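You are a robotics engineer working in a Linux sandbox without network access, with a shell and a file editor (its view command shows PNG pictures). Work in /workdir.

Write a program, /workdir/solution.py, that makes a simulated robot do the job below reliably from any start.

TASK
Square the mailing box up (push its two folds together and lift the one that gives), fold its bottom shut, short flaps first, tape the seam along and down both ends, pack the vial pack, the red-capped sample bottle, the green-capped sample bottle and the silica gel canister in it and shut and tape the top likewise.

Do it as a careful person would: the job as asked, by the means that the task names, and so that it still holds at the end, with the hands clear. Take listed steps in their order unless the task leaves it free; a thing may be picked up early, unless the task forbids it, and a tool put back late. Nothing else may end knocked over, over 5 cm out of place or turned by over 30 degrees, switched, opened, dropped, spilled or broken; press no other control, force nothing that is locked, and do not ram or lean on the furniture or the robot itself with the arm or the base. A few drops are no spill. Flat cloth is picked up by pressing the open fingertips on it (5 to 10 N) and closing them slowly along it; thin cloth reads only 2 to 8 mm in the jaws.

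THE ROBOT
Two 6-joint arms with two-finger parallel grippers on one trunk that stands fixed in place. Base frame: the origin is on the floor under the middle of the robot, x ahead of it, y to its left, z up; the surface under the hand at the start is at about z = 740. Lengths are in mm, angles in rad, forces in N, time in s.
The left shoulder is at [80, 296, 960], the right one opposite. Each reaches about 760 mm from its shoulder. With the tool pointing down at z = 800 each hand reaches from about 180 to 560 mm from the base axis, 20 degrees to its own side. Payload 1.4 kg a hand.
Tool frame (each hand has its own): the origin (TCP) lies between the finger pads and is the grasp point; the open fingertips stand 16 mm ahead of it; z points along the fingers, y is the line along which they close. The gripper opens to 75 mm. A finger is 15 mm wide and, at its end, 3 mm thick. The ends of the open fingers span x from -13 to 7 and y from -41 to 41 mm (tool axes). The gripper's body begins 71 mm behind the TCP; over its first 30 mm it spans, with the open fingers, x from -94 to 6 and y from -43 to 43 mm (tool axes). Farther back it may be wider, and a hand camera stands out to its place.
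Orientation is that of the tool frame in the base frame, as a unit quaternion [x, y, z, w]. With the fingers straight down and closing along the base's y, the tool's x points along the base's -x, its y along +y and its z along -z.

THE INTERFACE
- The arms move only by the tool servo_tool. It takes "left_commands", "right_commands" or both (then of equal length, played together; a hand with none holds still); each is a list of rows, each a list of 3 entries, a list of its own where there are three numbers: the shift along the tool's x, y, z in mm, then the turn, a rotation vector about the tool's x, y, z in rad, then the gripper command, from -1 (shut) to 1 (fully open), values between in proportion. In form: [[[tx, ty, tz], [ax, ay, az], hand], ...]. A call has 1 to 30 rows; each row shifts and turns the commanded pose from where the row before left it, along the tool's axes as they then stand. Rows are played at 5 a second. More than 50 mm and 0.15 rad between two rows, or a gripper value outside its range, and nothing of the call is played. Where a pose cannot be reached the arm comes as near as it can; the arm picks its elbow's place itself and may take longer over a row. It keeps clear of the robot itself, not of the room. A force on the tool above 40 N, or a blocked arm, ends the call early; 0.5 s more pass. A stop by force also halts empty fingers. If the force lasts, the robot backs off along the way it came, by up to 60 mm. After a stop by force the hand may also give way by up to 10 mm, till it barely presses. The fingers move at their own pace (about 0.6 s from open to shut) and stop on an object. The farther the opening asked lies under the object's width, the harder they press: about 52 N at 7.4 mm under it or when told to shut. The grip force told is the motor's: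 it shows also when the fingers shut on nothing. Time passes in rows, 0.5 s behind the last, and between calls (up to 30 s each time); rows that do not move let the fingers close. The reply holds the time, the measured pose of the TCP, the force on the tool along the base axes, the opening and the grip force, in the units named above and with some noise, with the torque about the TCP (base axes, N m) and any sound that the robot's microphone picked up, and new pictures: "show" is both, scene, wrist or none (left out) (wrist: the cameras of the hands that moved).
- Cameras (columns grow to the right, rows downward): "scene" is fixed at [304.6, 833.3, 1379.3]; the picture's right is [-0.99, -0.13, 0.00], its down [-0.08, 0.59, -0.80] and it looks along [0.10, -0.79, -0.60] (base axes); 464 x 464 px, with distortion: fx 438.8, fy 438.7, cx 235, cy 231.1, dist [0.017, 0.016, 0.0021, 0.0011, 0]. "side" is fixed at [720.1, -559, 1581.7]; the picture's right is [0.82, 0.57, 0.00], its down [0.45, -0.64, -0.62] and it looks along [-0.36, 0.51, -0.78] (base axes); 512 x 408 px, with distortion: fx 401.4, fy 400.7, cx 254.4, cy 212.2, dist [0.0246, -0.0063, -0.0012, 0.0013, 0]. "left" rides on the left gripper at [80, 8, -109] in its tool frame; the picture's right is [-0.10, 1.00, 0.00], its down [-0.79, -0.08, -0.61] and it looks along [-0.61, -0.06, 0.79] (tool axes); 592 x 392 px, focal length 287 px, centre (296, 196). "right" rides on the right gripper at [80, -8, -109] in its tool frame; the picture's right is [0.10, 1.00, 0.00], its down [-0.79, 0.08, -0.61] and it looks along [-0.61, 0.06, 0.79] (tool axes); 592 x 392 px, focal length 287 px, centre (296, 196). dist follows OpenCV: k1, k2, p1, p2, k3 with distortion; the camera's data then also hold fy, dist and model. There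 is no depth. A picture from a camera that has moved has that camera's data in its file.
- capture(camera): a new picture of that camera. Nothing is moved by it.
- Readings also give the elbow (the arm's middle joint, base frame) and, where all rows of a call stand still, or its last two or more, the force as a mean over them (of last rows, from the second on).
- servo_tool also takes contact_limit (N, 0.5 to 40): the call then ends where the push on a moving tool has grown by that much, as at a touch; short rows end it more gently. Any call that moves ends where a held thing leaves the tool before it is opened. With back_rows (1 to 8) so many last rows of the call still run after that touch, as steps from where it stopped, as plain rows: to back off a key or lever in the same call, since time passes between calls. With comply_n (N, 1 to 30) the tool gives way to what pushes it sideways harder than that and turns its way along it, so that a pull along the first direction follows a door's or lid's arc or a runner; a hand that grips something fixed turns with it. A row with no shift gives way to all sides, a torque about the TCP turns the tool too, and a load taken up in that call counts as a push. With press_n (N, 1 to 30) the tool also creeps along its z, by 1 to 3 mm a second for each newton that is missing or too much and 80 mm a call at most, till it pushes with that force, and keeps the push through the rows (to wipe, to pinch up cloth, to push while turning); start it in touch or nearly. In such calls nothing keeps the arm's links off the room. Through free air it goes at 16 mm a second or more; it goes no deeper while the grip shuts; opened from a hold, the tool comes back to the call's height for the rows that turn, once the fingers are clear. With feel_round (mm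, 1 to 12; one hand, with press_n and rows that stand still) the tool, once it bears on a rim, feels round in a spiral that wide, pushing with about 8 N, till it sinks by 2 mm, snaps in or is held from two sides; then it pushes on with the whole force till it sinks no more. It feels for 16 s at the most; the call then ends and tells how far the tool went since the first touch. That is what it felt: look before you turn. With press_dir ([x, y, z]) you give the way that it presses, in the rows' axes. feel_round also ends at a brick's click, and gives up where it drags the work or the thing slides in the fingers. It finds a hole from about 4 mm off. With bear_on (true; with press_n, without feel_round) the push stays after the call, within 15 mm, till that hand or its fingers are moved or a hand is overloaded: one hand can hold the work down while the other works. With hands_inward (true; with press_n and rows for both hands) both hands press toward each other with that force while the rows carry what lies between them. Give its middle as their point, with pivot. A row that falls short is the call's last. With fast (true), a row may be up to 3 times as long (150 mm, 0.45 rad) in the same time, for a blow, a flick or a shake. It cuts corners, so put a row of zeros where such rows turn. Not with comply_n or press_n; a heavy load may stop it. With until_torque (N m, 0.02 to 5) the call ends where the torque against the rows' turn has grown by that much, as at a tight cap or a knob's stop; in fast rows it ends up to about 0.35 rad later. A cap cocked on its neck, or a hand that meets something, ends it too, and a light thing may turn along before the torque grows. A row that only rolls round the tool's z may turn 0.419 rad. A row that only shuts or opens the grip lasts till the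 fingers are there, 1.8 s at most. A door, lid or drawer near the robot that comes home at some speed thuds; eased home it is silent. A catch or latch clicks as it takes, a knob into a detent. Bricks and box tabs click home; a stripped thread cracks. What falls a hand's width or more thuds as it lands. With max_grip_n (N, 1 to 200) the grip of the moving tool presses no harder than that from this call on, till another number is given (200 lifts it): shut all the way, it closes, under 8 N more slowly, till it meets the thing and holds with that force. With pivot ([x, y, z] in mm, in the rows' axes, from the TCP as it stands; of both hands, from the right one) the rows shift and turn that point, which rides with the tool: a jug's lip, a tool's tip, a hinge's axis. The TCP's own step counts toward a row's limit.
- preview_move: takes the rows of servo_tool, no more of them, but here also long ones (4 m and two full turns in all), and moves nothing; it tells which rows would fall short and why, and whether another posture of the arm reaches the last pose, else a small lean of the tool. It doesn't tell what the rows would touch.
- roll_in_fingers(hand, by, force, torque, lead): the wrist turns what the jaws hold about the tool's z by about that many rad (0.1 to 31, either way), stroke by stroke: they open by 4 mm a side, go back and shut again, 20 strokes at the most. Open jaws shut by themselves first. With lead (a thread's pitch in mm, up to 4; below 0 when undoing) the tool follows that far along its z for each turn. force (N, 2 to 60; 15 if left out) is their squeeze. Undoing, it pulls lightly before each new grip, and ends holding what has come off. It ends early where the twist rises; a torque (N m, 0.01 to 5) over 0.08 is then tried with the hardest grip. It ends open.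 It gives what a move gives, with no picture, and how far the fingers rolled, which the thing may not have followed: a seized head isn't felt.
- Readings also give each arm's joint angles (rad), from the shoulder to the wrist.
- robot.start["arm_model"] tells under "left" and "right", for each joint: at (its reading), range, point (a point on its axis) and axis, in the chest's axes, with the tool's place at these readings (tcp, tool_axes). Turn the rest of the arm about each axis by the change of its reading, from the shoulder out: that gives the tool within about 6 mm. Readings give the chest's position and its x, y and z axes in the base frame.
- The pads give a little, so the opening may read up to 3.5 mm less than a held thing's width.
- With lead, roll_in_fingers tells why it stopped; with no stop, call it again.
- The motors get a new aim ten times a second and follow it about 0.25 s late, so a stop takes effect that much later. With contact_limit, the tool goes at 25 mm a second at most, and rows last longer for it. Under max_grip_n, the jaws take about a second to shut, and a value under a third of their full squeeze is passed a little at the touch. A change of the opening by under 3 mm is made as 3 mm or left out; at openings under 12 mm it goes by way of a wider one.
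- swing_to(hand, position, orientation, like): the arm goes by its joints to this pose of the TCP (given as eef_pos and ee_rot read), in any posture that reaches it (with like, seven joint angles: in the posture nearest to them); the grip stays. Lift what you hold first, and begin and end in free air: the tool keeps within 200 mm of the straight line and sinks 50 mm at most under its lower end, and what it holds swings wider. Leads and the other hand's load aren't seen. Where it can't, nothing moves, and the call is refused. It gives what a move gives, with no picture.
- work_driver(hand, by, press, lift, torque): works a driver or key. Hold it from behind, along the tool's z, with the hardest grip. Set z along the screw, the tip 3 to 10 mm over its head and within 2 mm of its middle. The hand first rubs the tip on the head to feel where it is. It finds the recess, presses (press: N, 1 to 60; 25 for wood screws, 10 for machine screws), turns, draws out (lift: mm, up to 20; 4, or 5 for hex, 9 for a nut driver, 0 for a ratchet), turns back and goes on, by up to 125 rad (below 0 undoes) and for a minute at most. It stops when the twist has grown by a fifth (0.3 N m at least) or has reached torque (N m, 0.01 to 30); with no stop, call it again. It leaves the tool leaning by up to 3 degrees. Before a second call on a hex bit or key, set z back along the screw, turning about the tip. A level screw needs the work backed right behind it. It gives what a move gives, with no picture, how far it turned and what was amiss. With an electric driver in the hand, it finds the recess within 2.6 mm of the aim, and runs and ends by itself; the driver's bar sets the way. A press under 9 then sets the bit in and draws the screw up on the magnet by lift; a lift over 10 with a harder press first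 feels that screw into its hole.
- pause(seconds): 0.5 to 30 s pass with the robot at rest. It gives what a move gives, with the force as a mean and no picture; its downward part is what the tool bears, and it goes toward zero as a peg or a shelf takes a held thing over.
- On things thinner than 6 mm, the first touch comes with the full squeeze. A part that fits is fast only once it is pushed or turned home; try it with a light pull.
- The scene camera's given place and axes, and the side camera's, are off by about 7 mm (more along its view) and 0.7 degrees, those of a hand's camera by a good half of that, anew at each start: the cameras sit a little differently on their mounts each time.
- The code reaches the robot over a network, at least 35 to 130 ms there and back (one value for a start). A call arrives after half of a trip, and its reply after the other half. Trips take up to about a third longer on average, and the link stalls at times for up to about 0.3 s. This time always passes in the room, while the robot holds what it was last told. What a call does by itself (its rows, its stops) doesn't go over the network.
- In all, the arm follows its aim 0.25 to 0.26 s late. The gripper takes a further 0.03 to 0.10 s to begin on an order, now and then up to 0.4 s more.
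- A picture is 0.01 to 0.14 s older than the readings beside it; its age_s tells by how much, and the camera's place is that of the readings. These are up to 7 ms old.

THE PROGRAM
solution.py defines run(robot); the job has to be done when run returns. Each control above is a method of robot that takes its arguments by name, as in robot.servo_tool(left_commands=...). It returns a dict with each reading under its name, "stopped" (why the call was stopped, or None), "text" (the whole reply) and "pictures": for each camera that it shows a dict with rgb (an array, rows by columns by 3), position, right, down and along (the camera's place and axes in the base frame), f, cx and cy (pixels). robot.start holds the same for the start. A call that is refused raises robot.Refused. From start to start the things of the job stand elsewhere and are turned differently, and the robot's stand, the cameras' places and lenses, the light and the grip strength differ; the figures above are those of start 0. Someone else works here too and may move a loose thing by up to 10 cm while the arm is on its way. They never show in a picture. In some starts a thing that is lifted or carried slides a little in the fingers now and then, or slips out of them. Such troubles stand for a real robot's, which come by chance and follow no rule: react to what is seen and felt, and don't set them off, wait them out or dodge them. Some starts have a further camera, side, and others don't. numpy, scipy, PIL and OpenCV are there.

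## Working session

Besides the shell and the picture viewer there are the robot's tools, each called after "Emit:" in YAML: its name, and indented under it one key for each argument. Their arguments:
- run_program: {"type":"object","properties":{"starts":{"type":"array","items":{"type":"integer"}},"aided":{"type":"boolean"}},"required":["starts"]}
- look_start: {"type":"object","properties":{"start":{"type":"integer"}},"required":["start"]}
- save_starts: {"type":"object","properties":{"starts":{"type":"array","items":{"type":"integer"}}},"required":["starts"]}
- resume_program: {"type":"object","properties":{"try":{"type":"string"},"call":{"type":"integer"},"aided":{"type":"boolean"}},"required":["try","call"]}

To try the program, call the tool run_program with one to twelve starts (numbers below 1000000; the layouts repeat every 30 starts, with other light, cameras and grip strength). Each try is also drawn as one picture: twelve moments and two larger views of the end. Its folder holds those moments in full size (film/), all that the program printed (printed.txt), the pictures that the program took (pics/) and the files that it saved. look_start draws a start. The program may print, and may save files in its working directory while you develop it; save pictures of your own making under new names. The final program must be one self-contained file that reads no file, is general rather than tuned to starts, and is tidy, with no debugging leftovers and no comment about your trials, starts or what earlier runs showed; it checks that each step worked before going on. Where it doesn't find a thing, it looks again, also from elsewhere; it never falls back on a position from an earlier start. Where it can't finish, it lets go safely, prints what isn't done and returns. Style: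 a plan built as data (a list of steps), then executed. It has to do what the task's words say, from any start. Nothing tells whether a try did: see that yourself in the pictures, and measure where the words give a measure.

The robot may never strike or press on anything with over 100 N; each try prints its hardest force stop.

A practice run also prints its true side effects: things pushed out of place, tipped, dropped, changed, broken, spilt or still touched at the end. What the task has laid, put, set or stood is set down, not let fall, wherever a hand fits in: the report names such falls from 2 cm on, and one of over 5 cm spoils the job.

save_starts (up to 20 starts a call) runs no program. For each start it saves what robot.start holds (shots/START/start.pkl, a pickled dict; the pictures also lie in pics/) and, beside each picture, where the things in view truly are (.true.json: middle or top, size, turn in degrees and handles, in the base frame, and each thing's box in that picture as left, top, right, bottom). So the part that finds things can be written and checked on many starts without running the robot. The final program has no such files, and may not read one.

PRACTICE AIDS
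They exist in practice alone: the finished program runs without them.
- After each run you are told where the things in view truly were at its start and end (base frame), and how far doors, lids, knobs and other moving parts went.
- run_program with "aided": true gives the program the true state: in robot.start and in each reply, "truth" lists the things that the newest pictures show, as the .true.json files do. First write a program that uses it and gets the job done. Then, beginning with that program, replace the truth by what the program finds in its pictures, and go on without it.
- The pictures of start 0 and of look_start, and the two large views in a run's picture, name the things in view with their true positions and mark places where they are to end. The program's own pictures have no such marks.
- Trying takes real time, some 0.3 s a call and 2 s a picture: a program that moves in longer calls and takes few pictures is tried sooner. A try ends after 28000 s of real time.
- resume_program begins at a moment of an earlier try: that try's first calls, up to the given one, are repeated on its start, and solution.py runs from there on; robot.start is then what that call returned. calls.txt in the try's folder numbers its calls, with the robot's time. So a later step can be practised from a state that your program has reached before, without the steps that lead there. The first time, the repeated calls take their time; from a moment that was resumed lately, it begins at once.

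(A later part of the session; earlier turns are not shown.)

```bash
cd /workdir && sed -n 1180,1560p solution.py
```

```text
def pick(job, hand, kind, lean=UPRIGHT):
    """Lifts the thing. Returns how far above its foot it is held."""
    def grasp(place):
        tool, room = grasp_pose(job, hand, kind, place, lean)
        if room < LEAST_ROOM:
            raise Trouble(f"there is no room to take the {kind.name}")
        return tool

    tool = take(job, hand, kind, grasp, GENTLE)
    height = job.rig.point(hand)[2] - job.things[kind.name][2, 3]
    lift(job, hand, tool)
    return height


def set_down(job, hand, kind, tool):
    rig = job.rig
    rig.travel(pace=30, **{hand: above(job, hand, tool, max(115, rig.point(hand)[2] - tool[2, 3]))})
    rig.move(pace=20, **{hand: above(job, hand, tool, 110)})
    rig.move(pace=15, **{hand: Goal(shifted(tool, 15 * Z))})
    rig.settle(**{hand: Goal(shifted(tool, -1 * Z))})
    release(job, hand, 22)
    rig.move(pace=20, **{hand: [above(job, hand, tool, 40), above(job, hand, tool, 150)]})


def best_lean(job, hand, kind, place):
    """The least lean with which the hand has room to take the thing there, or None."""
    leans = [Lean(pitch, roll) for pitch in range(0, 49, 12) for roll in (range(-30, 31, 10) if kind.period else [0])]
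    rooms = {lean: grasp_pose(job, hand, kind, place, lean)[1] for lean in leans}
    lean = max(leans, key=lambda lean: min(rooms[lean], 2) - lean.pitch / 30 - abs(lean.roll) / 15)
    return lean if rooms[lean] > LEAST_ROOM + 2 else None


# ---------------------------------------------------------------- making room

def flat_outline(centre, angle, margin):
    """The chart's cells that the flat box covers there."""
    return (np.abs((Chart.XY - centre[:2]) @ turn(Z, angle)[:2, :2]) < vec(205, 137) + margin).all(-1)


def next_flat_place(centre, angle):
    """Where the next push takes the flat box: it comes away from the back of the table before it turns far."""
    shift, swing = FLAT_PLACE - centre, wrap(FLAT_ANGLE - angle)
    if abs(swing) > 35 and shift[0] < -30:
        swing = 0
    return centre + shift * min(1, 130 / (norm(shift) + 1e-6)), angle + np.clip(swing, -36, 36)


def work_area(job):
    """The cells that the box, the hands and the gun will sweep, widened by a thing's size."""
    x, y = np.moveaxis(Chart.XY, 2, 0)
    area = (y < np.where((x > 310) & (x < 560), 320, 275)) & ((y > -350) | (x > 365))
    centre, angle = flat_place(job.box)
    for _ in range(8 if job.box.shear < 45 else 0):
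        after, turned = next_flat_place(centre, angle)
        for part in (0, 0.33, 0.67):
            area |= flat_outline(centre + (after - centre) * part, angle + (turned - angle) * part, 50)
        centre, angle = after, turned
    return area


def parking_place(job, hand, kind, lean):
    """A place on bare table, outside the work area, where the hand can set the thing down and take it again."""
    edge = cv2.distanceTransform(job.table.astype(np.uint8), cv2.DIST_L2, 3) * Chart.CELL
    apart = np.min([Chart.distance(ball) - ball[3] for ball in obstacles(job, kind)], 0)
    out = Chart.distance(job.rig.arms[hand].base)
    score = np.minimum(edge, 55) * 2 + np.minimum(apart, 95) - np.abs(out - 340) / 8 - Chart.distance(job.things[kind.name][:3, 3]) / 20
    score[work_area(job) | (edge < (50 if kind.period else 27)) | (apart < 45) | (out < 205) | (out > 470)] = -np.inf
    score[Chart.XY[..., 1] * SIDE[hand] < 0] = -np.inf
    while score.max() > -np.inf:
        point = level(Chart.XY[np.unravel_index(score.argmax(), score.shape)], TABLE)
        place = pose(point, turn(Z, azimuth(point - job.rig.arms[hand].base)))
        if min(grasp_pose(job, hand, kind, place, angle)[1] for angle in (UPRIGHT, lean)) > 1:
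            return place
        score[Chart.distance(point) < 18] = -np.inf
    return None


def park(job, kind):
    """Sets a thing aside, where it can be taken upright later. Returns whether there was a way to."""
    place = job.things[kind.name]
    for hand in nearest_hands(place):
        lean = best_lean(job, hand, kind, place)
        target = lean and parking_place(job, hand, kind, lean._replace(roll=0))
        if target is not None:
            height = pick(job, hand, kind, lean)
            tool = grasp_pose(job, hand, kind, target, lean._replace(roll=0))[0]
            set_down(job, hand, kind, shifted(tool, (height - kind.held_at) * Z))
            job.things[kind.name] = target
            return True
    return False


def set_aside(job, kind):
    """Parks a thing, and before it as many of its neighbours as stand in the hand's way."""
    neighbours = [other for other in ITEMS if other is not kind and job.things[other.name][2, 3] == TABLE]
    neighbours.sort(key=lambda other: norm(job.things[other.name][:3, 3] - job.things[kind.name][:3, 3]))
    while not park(job, kind):
        if not neighbours:
            raise Trouble(f"there is no way to set the {kind.name} aside")
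        park(job, neighbours.pop(0))


def make_room(job, kind):
    place = job.things[kind.name]
    in_the_way = work_area(job)[Chart.distance(place[:3, 3]) < (30 if kind.period else 5)].any()
    if in_the_way or grasp_pose(job, nearest_hands(place)[0], kind, place)[1] < 0:
        set_aside(job, kind)


# ---------------------------------------------------------------- things that have fallen

BOTTLE_FOOT = pose(vec(-64, 0, 19), axes(X, -Z))


def ways_to_hold(job, hand, kind, place):
    """Holds on a fallen bottle's body, in its own axes, that lean toward its foot or its cap; with the room that each has."""
    room = roominess(job, hand, kind)
    holds = [pose(vec(-34, 0, kind.held_at), turn(Y, lean) @ turn(Z, way) @ DOWN) for lean in range(-45, 66, 5) for way in (0, 180)]
    return [(hold, room(place @ hold)) for hold in holds if room(place @ hold) > LEAST_ROOM + 2]


def way_up(job, hand, kind, place, targets):
    """The roomiest way to stand a fallen bottle on one of the targets: (room, hold, the bottle's new frame), or None."""
    room, ways = roominess(job, hand, kind), []
    for hold, first in ways_to_hold(job, hand, kind, place):
        frames = [pose(target[:3, 3], turn(Z, angle)) @ inverse(BOTTLE_FOOT) for target in targets for angle in range(0, 360, 15)]
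        ways += [(min(first, room(frame @ hold)), hold, frame) for frame in frames if hold[0, 2] < -0.3]
    return max((way for way in ways if way[0] > LEAST_ROOM + 2), key=lambda way: way[0], default=None)


def way_round(job, hand, kind, place, target):
    """Like way_up, but to lay the bottle on the target, crosswise to the arm, from where it can be stood up."""
    room = roominess(job, hand, kind)
    frames = [target @ pose(NONE, turn(Z, angle)) @ pose(34 * X) for angle in (-110, -90, -70, 70, 90, 110)]
    ways = [(min(first, room(frame @ hold)), hold, frame) for hold, first in ways_to_hold(job, hand, kind, place) for frame in frames]
    return max((way for way in ways if way[0] > LEAST_ROOM + 2), key=lambda way: way[0], default=None)


def raise_bottle(job, kind):
    """Stands a fallen bottle up, or lays it so that this can be done. Returns where it is then."""
    place = job.things[kind.name]
    for hand in nearest_hands(place):
        target = parking_place(job, hand, replace(kind, held_at=40), UPRIGHT)
        way = target is not None and (way_up(job, hand, kind, place, [target]) or way_round(job, hand, kind, place, target))
        if way:
            _, hold, frame = way
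            tool = take(job, hand, kind, lambda place: place @ hold, GENTLE)
            lift(job, hand, tool)
            set_down(job, hand, kind, frame @ hold)
            return frame[:3, 3]
    raise Trouble(f"there is no way to stand the {kind.name} up")


def retrieve(job, kind):
    """Finds a thing that has left the fingers, on the table or in the open box, and rights it if it has fallen over."""
    forms = (kind, FALLEN[kind.name]) if kind.name in FALLEN else (kind,)
    for _ in range(4):
        near, place = job.astray[kind.name], None
        if kind is not GUN and upright(job.box) and beyond_walls(job.box, near) < 60:
            form, place = look_inside(job, nearest_hands(pose(near))[0], forms)
        if place is None:
            form, place = examine(job, forms, near)
        if job.box.shear < 45 and flat_outline(*flat_place(job.box), 0)[Chart.distance(place[:3, 3]) < 5].any():
            place = shifted(place, 3 * CARD * Z)
        job.things[kind.name] = place
        if form is kind:
            del job.astray[kind.name]
            return
        job.astray[kind.name] = turn_gun_over(job) if kind is GUN else raise_bottle(job, form)
    raise Trouble(f"the {kind.name} will not come right way up")


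# ---------------------------------------------------------------- sliding the box

def prodding(job, hand, point, press=0.0, drag=NONE):
    """Shut fingertips at the point, leaning outward as far as the arm needs."""
    out = level(point - job.rig.arms[hand].base)
    lean = np.interp(norm(out), (350, 480, 620), (10, 22, 48))
    return touching(point, axes(unit(out) * sin(lean) - Z * cos(lean), -out), TIP, SHUT, drag - press * Z)


def slide(job, centre, after, swing, offsets, press):
    """Pushes the box over the table with a fingertip of each hand on its top."""
    rig = job.rig

    def points(part):
        return {hand: centre + (after - centre) * part + turn(Z, swing * part) @ offsets[hand] for hand in HANDS}

    def goals(part, force, up=0, pull=0.0, extra=None):
        ahead = points(part + 0.01)
        return {hand: prodding(job, hand, point + up * Z + (extra[hand] if extra else 0), force, pull * unit(ahead[hand] - point + 1e-9))
                for hand, point in points(part).items()}

    def path(*stages):
        return {hand: [stage[hand] for stage in stages] for hand in HANDS}

    rig.travel(**goals(0, 0, 60))
    rig.move(pace=10, hold=1, **path(goals(0, 0, 6), goals(0, press)))
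    starts = {hand: rig.point(hand, TIP) - point for hand, point in points(0).items()}
    rig.move(pace=9, hold=1, **path(*[goals(part, press, pull=0.35 * press) for part in np.linspace(0, 1, 5)]))
    extra = {hand: NONE for hand in HANDS}
    for _ in range(3):
        lags = {hand: level(point + starts[hand] - rig.point(hand, TIP)) for hand, point in points(1).items()}
        if max(map(norm, lags.values())) < 3:
            break
        extra = {hand: extra[hand] + np.clip(lags[hand], -15, 15) for hand in HANDS}
        rig.move(pace=6, hold=1, **goals(1, press, pull=0.35 * press, extra=extra))
    rig.move(pace=12, **path(goals(1, press), goals(1, 0), goals(1, 0, 50)))


def place_flat_box(job):
    for _ in range(7):
        overlook(job, *HANDS)
        look(job, looseness(30, 10))
        centre, angle = flat_place(job.box)
        if norm(centre - FLAT_PLACE) < 16 and abs(wrap(angle - FLAT_ANGLE)) < 5:
            return
        after, turned = next_flat_place(centre, angle)
        nearer = np.clip(vec(400, 0, TABLE) - centre, -35, 35)
        offsets = {hand: nearer + 10 * Z + turn(Z, (angle - turned) / 2) @ mirrored(hand, 0, 85, 0) for hand in HANDS}
        slide(job, centre, after, turned - angle, offsets, 6)
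        job.box = flat_box(after, turned)
    raise Trouble("the flat box will not slide into place")


# ---------------------------------------------------------------- squaring the box and standing it up

SQUARE_ENOUGH, FOLDING_ANGLE = 78, 109
BOTTOM_PLACE, PACKING_PLACE, TIPPING_PLACE = vec(420, -15, TABLE), vec(410, -10, TABLE), vec(480, 0, TABLE)


def square_up(job):
    """The left hand stops one fold. The right pushes the other toward it and lifts it, well past square, as card springs back."""
    if job.box.shear > SQUARE_ENOUGH:
        return
    flat = job.box.shear < 8
    if flat and job.attempt:
        place_flat_box(job)
    rig, (centre, angle) = job.rig, flat_place(job.box)
    along, slant, most = heading(angle), (40, 48, 34)[job.attempt % 3], 27 + 3 * min(job.attempt, 1)
    job.shapes += [replace(job.box, shear=shear) for shear in (2.2, 30.0, 60.0, 88.0)]

    def leaning(lean):
        return axes(along * sin(lean) - Z * cos(lean), cross(along, Z))

    def stop(force, off=0, up=0):
        return touching(centre - (208 + off) * along + up * Z, leaning(slant), TIP, SHUT, force * along - min(9, force) * Z)

    def span():
        return norm(rig.point("right", TIP - 37.5 * Y) - rig.point("left", TIP))

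    def push(force, off=0, up=0):
        return touching(centre + (202 + off) * along + up * Z, leaning(-12), TIP - 37.5 * Y, OPEN, -force * along + np.sign(up - 1) * Z * (force > 0))

    def cradle(shear, press=0, lift=0, up=0):
        """One finger on the upper wall and one behind the fold press it toward the short wall's foot and swing it on."""
        wall = along * cos(shear) + Z * sin(shear)
        point = centre - (38 - max(0, shear - 85) / 3) * along + (2 * CARD + up) * Z + SHORT * wall
        return touching(point, leaning(-12), TIP + 37.5 * Y, OPEN, lift * (Z * cos(shear) - along * sin(shear)) - press * wall)

    def raise_fold(*stages):
        goals = [cradle(shear, press, 3.5) for shear, press in stages]
        rig.move(pace=10, left=[stop(-goal.force @ along) for goal in goals], right=goals)

    def demand(condition, trouble):
        if not condition:
            rig.move(pace=10, left=[stop(7), stop(0, 20), stop(0, 20, 90)], right=[push(7), push(0, 20), push(0, 20, 90)])
            raise Trouble(trouble)

    if flat:
        rig.travel(left=stop(0, 15, 130), right=push(0, 25, 130))
        rig.move(left=stop(0, 15, 40), right=push(0, 25, 40))
        rig.move(pace=8, hold=1, left=stop(0, 15, -8), right=push(0, 25, -4))
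        rig.move(pace=8, hold=1, right=push(5, -15))
        centre, at_first = centre + along * ((rig.point("left", TIP) - centre) @ along + 203), span()
        for force in (10, 19, most):
            rig.move(pace=12, left=stop(force), right=push(force))
            demand(span() > at_first - 20, "a finger has slipped over its fold")
        rig.move(pace=6, hold=3, left=stop(most), right=push(most, -1, 28))
        raise_fold((20, 20), (30, 14), (45, 10))
        demand(span() < at_first - 14, "the fold did not give")
    else:
        rig.travel(left=stop(0, 15, 130), right=cradle(job.box.shear, up=70))
        rig.move(pace=10, hold=1, left=stop(0, 15, -8), right=[cradle(job.box.shear, up=20), cradle(job.box.shear)])
        centre = centre - 18 * along
    raise_fold(*[(shear, 8) for shear in range(30, 106, 15) if shear > (45 if flat else job.box.shear)])
    rig.move(pace=10, left=stop(0), right=cradle(105, 8, 2))
    rig.move(pace=15, left=[stop(0, 30, 25), stop(0, 65, 130), stop(0, 90, 230)])
    overlook(job, "left")
    rig.move(pace=10, right=[cradle(shear, 4, 4) for shear in (115, 125, 135, 142)])
    rig.pause(5)
    rig.move(pace=10, right=[cradle(shear) for shear in range(135, 89, -15)] + [cradle(88, up=45)])
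    overlook(job, "right")
    job.box = replace(job.box, shear=88.0)
    look(job, looseness(25, 8, 15))
    if job.box.shear <= SQUARE_ENOUGH:
        raise Trouble("the box has not come up square")


def pinch_card(job):
    job.rig.set_grip("left", SHUT, **HARD)
    if not 1 < job.rig.width("left") < 8:
        raise Trouble("the fingers missed the flap")


def stand_up(job, place):
    """Pinches the upper flap at the near end and tips the box up onto its far end."""
    if upright(job.box):
        return
    rig, box = job.rig, job.box
    standing = upright_box(place, FOLDING_ANGLE, np.array([box.flaps[0], np.zeros(4)]))
    job.shapes.append(standing)
    half = WALL_HEIGHTS[0] / 2 + (FLAP if box.flaps[0, 0] < 45 else 3)
    start, first = level(box.middle, TABLE), azimuth(-box.frame[:3, 2])
    pinch = axes(heading(-32), heading(58))

    def at(tip, pitch, up=0, back=0, grip=None):
        frame = turn(Z, first + wrap(FOLDING_ANGLE - 90 - first) * tip / 90) @ turn(Y, tip)
        middle = start + (place - start) * tip / 90 + (half * sin(tip) + 87 * cos(tip) + up) * Z
        return touching(middle + frame @ vec(-111, 20, 85), frame @ turn(Y, pitch) @ pinch, back * Z, grip)

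    rig.travel(left=at(0, 22, 80, 55, 0.0))
    rig.move(left=at(0, 22, 0, 55))
    rig.move(pace=10, hold=1, left=at(0, 22, 5))
    pinch_card(job)
    rig.move(pace=15, swing=6, left=[at(tip, max(5, 22 - tip / 2), 15) for tip in range(15, 91, 15)])
    rig.move(pace=6, hold=1, left=at(90, 2.5, -3))
    rig.set_grip("left", 0.0)
    rig.move(pace=15, left=at(90, 0, 20, 70))
    overlook(job, *HANDS)
    job.box = standing
    look(job, looseness(25, 10, 5, upper=[8] * 4))
    if not upright(job.box):
        raise Trouble("the box has not come upright")


def lid(box):
    """The frame on the upright box's top: x along the seam toward the left hand, y toward the robot."""
    return pose(box.middle + WALL_HEIGHTS[0] / 2 * Z, box.frame[:3, :3])


def stands_at(box, place, angle, shift, swing):
    """Whether the upright box stands within that shift and swing of a place and an angle."""
    return norm(level(box.middle - place)) < shift and abs(wrap(azimuth(box.frame[:3, 0]) - angle)) < swing


def on_box(job, point, rotation, tip, grip=None, force=NONE):
    """Like touching, but in the axes of the box's top."""
    frame = lid(job.box)
    return touching(carry(frame, point), frame[:3, :3] @ rotation, tip, grip, frame[:3, :3] @ force)


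def face_robot(job):
    """Slides the taped box to where both hands reach its end walls."""
    for _ in range(5):
        frame = lid(job.box)
        centre, angle = frame[:3, 3] + 2 * Z, azimuth(frame[:3, 0])
        if stands_at(job.box, TIPPING_PLACE, 90, 22, 7):
            return
        after = level(TIPPING_PLACE, centre[2])
        slide(job, centre, after, 90 - angle, {hand: 85 * SIDE[hand] * frame[:3, 0] + 15 * frame[:3, 1] for hand in HANDS}, 5)
        overlook(job, *HANDS)
        job.box = upright_box(after, 90, job.box.flaps)
        look(job, looseness(25, 10))
    raise Trouble("the box will not slide into place")


def tip_over(job):
    """Lifts the box between two fingertips, off its middle, so that it swings onto its side with the open end nearest."""
    if not upright(job.box):
        return
    face_robot(job)
    rig, frame = job.rig, lid(job.box)
    start, first = carry(frame, vec(0, 60, -50)), azimuth(frame[:3, 0])
    top, end, back = level(start, 990) + 20 * X, level(start, 884) + 35 * X, heading(first + 90)
    lying = Box(pose(level(end, TABLE + CARD + SHORT / 2), axes(back, cross(Z, back))), 90.0, job.box.flaps[::-1])
    job.shapes += [job.box, lying]

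    def both(*stages):
        return {hand: [at(hand, *stage) for stage in stages] for hand in HANDS}
```

```bash
cd /workdir && sed -n 1560,1880p solution.py
```

```text
        return {hand: [at(hand, *stage) for stage in stages] for hand in HANDS}

    def at(hand, point, roll, force=0, gap=0):
        inward, way = -SIDE[hand] * heading(first), heading(first - 90) * cos(50) - Z * sin(50)
        rotation = axes(way * cos(78) + inward * sin(78), -way) @ turn(Z, SIDE[hand] * (128 - roll))
        return touching(point - (124.5 + gap) * inward, rotation, TIP, SHUT, force * inward + 0.6 * Z * (force > 0))

    rig.travel(**{hand: at(hand, start + 110 * Z, 0, 0, 40) for hand in HANDS})
    rig.move(pace=20, **both((start, 0, 0, 30)))
    rig.settle(**{hand: at(hand, start, 0, 0, 10) for hand in HANDS})
    rig.move(pace=8, hold=1, **both((start, 0, 11)))
    rig.move(pace=8, swing=4.5, hold=3, **both((top, 75, 11)))
    rig.move(pace=8, swing=4.5, hold=1, **both((end, 90, 11)))
    rig.move(pace=10, **both((end, 90, 0, 30), (end + 110 * Z, 90, 0, 40)))
    overlook(job, *HANDS)
    job.box = lying
    look(job, looseness(25, 10, 5))
    if upright(job.box):
        raise Trouble("the box has not tipped over")


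# ---------------------------------------------------------------- folding the flaps

CREASING_PLACE = (vec(437, -152, TABLE), 114)
TAPING_PLACES = {"bottom": (vec(430, -105, TABLE), 130), "top": (vec(420, -140, TABLE), 122)}
FAR, NEAR = 0, 2
CREASE = 152


def with_flaps(box, angles):
    """The box with some of its upper flaps at new angles."""
    flaps = box.flaps.copy()
    flaps[1, list(angles)] = list(angles.values())
    return replace(box, flaps=flaps)


def stands_up(views, box, side):
    """Whether the pictures show card, outside the box's outline, where that upper flap would be if it were not folded."""
    outlines = [cv2.dilate(view.silhouette(box.corners())[0], np.ones((7, 7))).astype(np.float32) for view in views]

    def evidence(angle):
        corners, total = with_flaps(box, {side: angle}).corners()[8 + side], 0
        points = np.linspace(np.linspace(corners[0], corners[1], 8), np.linspace(corners[4], corners[5], 8), 14).reshape(-1, 3)
        for view, outline in zip(views, outlines):
            pixels = view.project(points)
            total += ((2 * view.sample(view.tan, pixels) - 1) * view.sees(points) * (1 - view.sample(outline, pixels))).sum()
        return total

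    return max(map(evidence, (0, 15, 30, 45))) > 12


def fold_short_flaps(job):
    """Both hands fold a short flap each, keeping pace so that the box stays put, and crease it far down into the box."""
    rig = job.rig
    if not stands_at(job.box, BOTTOM_PLACE, FOLDING_ANGLE, 40, 9):
        carry_box(job, FAR, BOTTOM_PLACE, FOLDING_ANGLE)
        let_flap_go(job, FAR, job.box.flaps[1, FAR])

    def way(hand, angle):
        return Z * cos(angle) - SIDE[hand] * X * sin(angle)

    def at(hand, angle, force=0.0, gap=0.0, out=0.0):
        inward, face = -SIDE[hand] * X, way(hand, angle - 90)
        lean, radius = np.interp(angle, (0, 45, 90, 135, 170), (12, 24, 38, 28, 4)), np.interp(angle, (70, 135), (67, 60))
        twist = np.interp(angle, (0, 45, 90, 135), (10, 5, -10, -5)) * (hand == "right")
        gap += 2 + (FLAP - radius) * np.tan(np.radians(max(0, 43 - lean - angle)))
        return on_box(job, -LONG / 2 * inward - 4 * Z + (radius + out) * way(hand, angle) + gap * face,
                      turn(face, twist) @ axes(inward * sin(lean) - Z * cos(lean), -inward),
                      vec(np.interp(angle + lean, (80, 100), (-13, 7)), 0, 16), 0.2, -force * face)

    def folded(hand):
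        return min(range(-10, 171, 2), key=lambda angle: norm(at(hand, angle).tool[:3, 3] - rig.point(hand)))

    def slipped(hand, angle):
        """How far the fingertip has slid toward the flap's hinge."""
        return (at(hand, angle).tool[:3, 3] - rig.point(hand)) @ job.box.frame[:3, :3] @ way(hand, angle)

    rig.travel(**{hand: at(hand, 0, 0, 35, 25) for hand in HANDS})
    rig.move(pace=12, **{hand: at(hand, 0, 0, 12) for hand in HANDS})
    aim, angles, forces, outs = 0, dict.fromkeys(HANDS, 0), dict.fromkeys(HANDS, 2.0), dict.fromkeys(HANDS, 0.0)
    for _ in range(26):
        rig.move(pace=8, hold=1, **{hand: at(hand, aim, forces[hand], out=outs[hand]) for hand in HANDS})
        for hand in HANDS:
            angles[hand] = folded(hand)
            forces[hand] = np.clip(forces[hand] + 0.18 * (aim - angles[hand]), 1, 14)
            outs[hand] = np.clip(outs[hand] + 0.6 * slipped(hand, angles[hand]), -8, 16)
        if min(angles.values()) > 84 or max(slipped(hand, angles[hand]) for hand in HANDS) > 32:
            break
        aim = min(angles.values()) + 13
    if min(angles.values()) > 84:
        rig.move(pace=10, hold=2, **{hand: [at(hand, angle, 4) for angle in np.linspace(105, CREASE, 5)] for hand in HANDS})
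        rig.pause(10)
        angles = {hand: folded(hand) for hand in HANDS}
    rig.move(pace=12, **{hand: [at(hand, angle, 0, 3) for angle in np.linspace(angles[hand], min(75, angles[hand]), 6)]
                         + [at(hand, min(50, angles[hand] - 20), 0, 10, 30)] for hand in HANDS})
    overlook(job, *HANDS)
    job.box = with_flaps(job.box, {1: 92, 3: 92})
    views = inspect(job, looseness(20, 8, 5, upper=(8, 0, 8, 0)))
    if min(angles.values()) < CREASE - 12 or any(stands_up(views, job.box, side) for side in (1, 3)):
        raise Trouble("a short flap did not go all the way down")


def flap_pinch(job, side, angle, back=0.0, press=0.0, up=0.0, grip=None):
    """The left hand's hold on the end of a long flap that stands at that angle."""
    inward = Y if side == FAR else -Y
    roll, lead = (turn(cross(Z, inward), a) for a in (angle, angle + 5 * (press > 0)))
    point = -SHORT / 2 * inward + roll @ vec(109, 0, 52) + up * Z
    return on_box(job, point, lead @ axes(-X * cos(19) - Z * sin(19), -Z), back * Z, grip, -press * Z)


def pinch_long_flap(job, side):
    rig, angle = job.rig, job.box.flaps[1, side]
    rig.travel(left=flap_pinch(job, side, angle, 65, up=45, grip=0.0))
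    rig.move(left=flap_pinch(job, side, angle, 55))
    rig.settle(left=flap_pinch(job, side, angle))
    pinch_card(job)


def let_flap_go(job, side, angle):
    job.rig.set_grip("left", -0.4)
    job.rig.move(pace=12, left=[flap_pinch(job, side, angle, 60), flap_pinch(job, side, angle, 65, up=60)])
    overlook(job, "left")
    job.box = with_flaps(job.box, {side: angle})
    look(job, looseness(15, 6, 5, upper=(12, 0, 12, 0)))


def carry_box(job, side, place, angle):
    """Pinches a long flap and carries the box by it to a new place, just clear of the table. The hand keeps its hold."""
    pinch_long_flap(job, side)
    start, first, path = job.box.middle, azimuth(job.box.frame[:3, 0]), []
    for part, up in ((0, 4), (0.25, 4), (0.5, 4), (0.75, 4), (1, 4), (1, 0)):
        job.box = upright_box(start + (place - start) * part, first + (angle - first) * part, job.box.flaps)
        path.append(flap_pinch(job, side, job.box.flaps[1, side], up=up))
    job.rig.move(pace=12, swing=3.5, hold=2, left=path)
    look(job, looseness(15, 8, 5, upper=(6, 0, 6, 0)), ("right",))


def fold_long_flap(job, side, place, angle):
    """Takes the box to where the hand has room, rolls a long flap down over the short ones and creases it. It springs back half way."""
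    rig = job.rig
    carry_box(job, side, place, angle)
    first = job.box.flaps[1, side]
    job.shapes += [with_flaps(job.box, {side: a}) for a in (first, 23, 46)]
    rig.move(pace=8, swing=4.5, hold=1, left=[flap_pinch(job, side, a, press=np.interp(a, (55, 78), (7, 5.5)))
                                              for a in np.linspace(first, 78, 6)])
    rig.pause(10)
    rig.move(pace=10, hold=1, left=[flap_pinch(job, side, 60, press=3), flap_pinch(job, side, 46, press=1)])
    let_flap_go(job, side, 46)
    if job.box.flaps[1, side] < 33:
        raise Trouble("a long flap has not folded")


# ---------------------------------------------------------------- the tape gun

HANDLE, ROLLER, GUN_MIDDLE = vec(-100, -24.5, 29), vec(106.5, -58, 31), vec(-15, -12.5, 24)
GUN_WEIGHT, GUN_LENGTH = 4.6, 297
GUN_ENDS = (pose(vec(110, -59, 24), turn(Z, 130)), pose(vec(-160, -24.5, 26)))
GUN_ON_ITS_BACK = pose(vec(0, 26, 58), turn(X, 180))
TAPING_GRASP = pose(HANDLE + 3 * X, axes(-Z, X))
ROLL_RIMS = ((55.0, 1), (39.5, -1))
HALFWAY = pose(vec(450, -450, 1080), turn(Z, 20) @ turn(Y, -60) @ DOWN)


def gun_pose(job):
    return job.rig.tool("right") @ job.gun_in_hand


def bearing_gun(job, gun, force=NONE):
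    """The goal that has the gun in that pose, bears its weight and pushes with its roller."""
    roller, weight = carry(gun, ROLLER), GUN_WEIGHT * Z
    return Goal(gun @ inverse(job.gun_in_hand), None, force + weight, roller, cross(carry(gun, GUN_MIDDLE) - roller, weight) / 1000)


def gun_above(job, place, height):
    return bearing_gun(job, above(job, "right", place @ inverse(job.gun_in_hand), height).tool @ job.gun_in_hand)


def measure_gun(job, on_table=False):
    """Fits the rims of the roll of tape to the hand's own picture. On the table the gun lies level; in the air it may tilt."""
    rig, view = job.rig, job.rig.view("right")
    gun, ways = gun_pose(job), np.array([heading(angle) for angle in range(110, 251, 2)])
    rims = np.vstack([ways * radius + GUN.height * Z for radius, _ in ROLL_RIMS])
    outward = np.vstack([ways * sign for _, sign in ROLL_RIMS])
    freedoms = np.eye(6)[[0, 1, 2 if on_table else 4]]
    if on_table:
        gun = gun @ pose(HANDLE) @ pose(NONE, turn(Y, np.degrees(gun[2, 0]))) @ pose(-HANDLE)

    def moved(twist):
        return gun @ pose(HANDLE) @ nudge(twist) @ pose(-HANDLE)

    for reach in (60, 40, 20, 10, 5, 4):
        pixels = view.project(carry(gun, rims))
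        normals = view.project(carry(gun, rims + outward)) - pixels
        normals /= np.linalg.norm(normals, axis=1, keepdims=True)
        offsets = view.find_edges(pixels, normals, reach)
        found = np.isfinite(offsets) & (pixels[:, 1] > 5)
        if found.sum() < 25:
            raise Trouble("the gun does not sit in the hand as it should")
        rates = np.array([((view.project(carry(moved(f * 0.01), rims)) - pixels) * normals).sum(1) / 0.01 for f in freedoms]).T
        gun = moved(np.linalg.lstsq(rates[found], offsets[found], rcond=None)[0] @ freedoms)
    job.gun_in_hand = inverse(rig.tool("right")) @ gun


def take_gun(job, grasp):
    rig = job.rig
    tool = take(job, "right", GUN, lambda place: place @ grasp, HARD)
    job.gun_in_hand = inverse(rig.tool("right")) @ shifted(rig.tool("right") @ inverse(grasp), (tool[2, 3] - rig.point("right")[2]) * Z)
    if grasp is TAPING_GRASP:
        measure_gun(job, on_table=True)
    rig.held = np.c_[carry(job.gun_in_hand, GUN_BALLS[:, :3]), GUN_BALLS[:, 3]]
    rig.move(pace=12, right=[gun_above(job, job.things[GUN.name], height) for height in (25, 100)])


def lay_gun(job, place):
    rig = job.rig
    rig.travel(pace=25, right=gun_above(job, place, 100))
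    check_hold(job, "right", GUN)
    rig.move(pace=15, right=gun_above(job, place, 30))
    rig.settle(right=gun_above(job, place, 14))
    tool = place @ inverse(job.gun_in_hand)
    rig.move(pace=6, hold=1, right=[bearing_gun(job, place), Goal(tool)])
    release(job, "right", 38)
    job.things[GUN.name], job.gun_in_hand, rig.held = place, None, rig.held[:0]
    rig.move(pace=20, right=[above(job, "right", tool, 50), above(job, "right", tool, 150)])


def move_gun(job, target):
    """Carries the gun to the target and sees that it lies there."""
    rig = job.rig
    grasps = [pose(HANDLE - 5 * X, turn(Y, -lean) @ DOWN) for lean in (0, 10, 20, 30, 40)]
    grasps += [TAPING_GRASP @ pose(NONE, turn(Y, -lean)) for lean in (0, 12, 24)]
    take_gun(job, max(grasps, key=lambda g: min(6, *[rig.slack("right", Goal(p @ g)) for p in (job.things[GUN.name], target)])))
    if job.gun_home is None:
        job.gun_home = job.things[GUN.name]
    lay_gun(job, target)
    rig.set_grip("right", OPEN)
    job.things[GUN.name] = find(job, GUN, [rig.view("right")], target[:3, 3])
    miss = gap_between(target, job.things[GUN.name])
    if norm(miss[:3]) > 25 or norm(miss[3:]) > 12:
        raise Trouble("the gun does not lie where it should")


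def turn_gun_over(job):
    """Lets the overturned gun hang by one end from a light grip, then lays it down on its other side. Returns where it is then."""
    rig, room = job.rig, roominess(job, "right", OVERTURNED)

    def holding(gun, end, lean, side=-1):
        inward = (gun @ end)[:3, 0]
        return pose((gun @ end)[:3, 3], axes(inward * sin(lean) - Z * cos(lean), side * inward))

    lying = job.things[GUN.name] @ GUN_ON_ITS_BACK
    end, lean = max(((end, lean) for end in GUN_ENDS for lean in (35, 45, 25)), key=lambda way: min(room(holding(lying, *way)), 3))
    if room(holding(lying, end, lean)) < LEAST_ROOM:
        raise Trouble("there is no way to turn the gun over")
    tool = take(job, "right", OVERTURNED, lambda place: holding(place @ GUN_ON_ITS_BACK, end, lean), GENTLE)
    hanging = pose(tool[:3, 3], holding(lying, end, 75)[:3, :3])
    rig.move(pace=12, right=[above(job, "right", blend(tool, hanging, part), 340 * part) for part in (0.1, 0.25, 0.5, 0.75, 1)])
    rig.set_grip("right", SHUT, **HARD)
    check_hold(job, "right", OVERTURNED)
    tool = holding(shifted(GUN_REST, -20 * X), end, 0, 1)
    body = GUN_LENGTH * GUN_REST[:3, :3] @ unit(level(GUN_MIDDLE - end[:3, 3]))
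    arc = [above(job, "right", shifted(tool, body * (1 - sin(slant))), GUN_LENGTH * cos(slant)) for slant in (25, 45, 60, 75, 90)]
    rig.travel(pace=20, right=arc[0])
    rig.move(pace=10, right=arc[1:3])
    rig.move(pace=8, hold=1, options=GENTLE, right=arc[3:])
    release(job, "right", 38)
    rig.move(pace=20, right=[above(job, "right", tool, 50), above(job, "right", tool, 150)])
    return GUN_REST[:3, 3]


def lay_gun_ready(job):
    """Lays the gun where the hand can take it the way round that taping needs."""
    move_gun(job, GUN_REST)


def put_gun_back(job):
    move_gun(job, job.gun_home)
    overlook(job, *HANDS)


# ---------------------------------------------------------------- taping
# Places are in the axes of the box's top. The tape runs up the far end (-x), along the seam and down the near end.

TAPE_DRAG, TAPE_CONTRAST = 1.5, 0.12
FAR_END = ((-62, -40, 2), (-62, -40, 4.5), (-46, -40, 4.5), (-30, -40, 4.5), (-14, -40, 4))
FAR_EDGE = tuple((place, -38, 3) for place in range(-2, 46, 4))
FIRST_HALF = ((-108, -32, 5), (-95, -22, 7), (-78, -12, 8), (-60, -5, 9))
SECOND_HALF = ((-30, 0, 8), (0, 5, 8), (30, 10, 8), (58, 10, 8), (80, 15, 8))
NEAR_EDGE = ((97, 35, 7), (104, 55, 5.5), (110, 68, 3.5), *[(place, 72, 3) for place in range(120, 170, 5)])
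NEAR_END = ((12, 74, 3), (16, 74, 5.5), (27, 74, 5.5), (38, 74, 5.5), (51, 62, 5.5), (64, 62, 5.5))


def roll_to(job, point, lean, force=NONE, pace=8):
    """Leads the gun's roller to a point on the line of the seam, and returns where on that line it got to."""
    frame, attitude = lid(job.box), axes(Y, -X * sin(lean) - Z * cos(lean))
    gun = frame @ pose(point + (job.lane + job.trim[0]) * Y, turn(job.trim[1:]) @ attitude) @ pose(-ROLLER)
    goal = bearing_gun(job, gun, frame[:3, :3] @ force)
    if pace:
        job.rig.move(pace=pace, swing=3.5 * pace / 8, hold=2, right=goal)
    else:
        job.rig.travel(pace=30, right=goal)
    reached = inverse(frame) @ gun_pose(job)
    roller, most = carry(reached, ROLLER), vec(25, 8, 8, 8)
    job.trim = np.clip(job.trim - 0.5 * np.r_[roller[1] - job.lane, rotvec(reached[:3, :3] @ attitude.T)], -most, most)
    return roller * (X + Z)


def roll_along(job, at, normal, stages):
    """Rolls over one face, through stages (place, lean, push). Each push is counted from where the roller was found to bear."""
    ahead = cross(Y, normal)
    for place, lean, push in stages:
        at = roll_to(job, place * ahead + (at @ normal) * normal, lean, TAPE_DRAG * ahead - push * normal)
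    return at


def round_edge(job, at, normal, stages):
    """Rolls on, through as many of the stages as it takes, until the roller sinks in beyond the face's edge."""
    for stage in stages:
        now = roll_along(job, at, normal, [stage])
        if (at - now) @ normal > 8:
            return now
```

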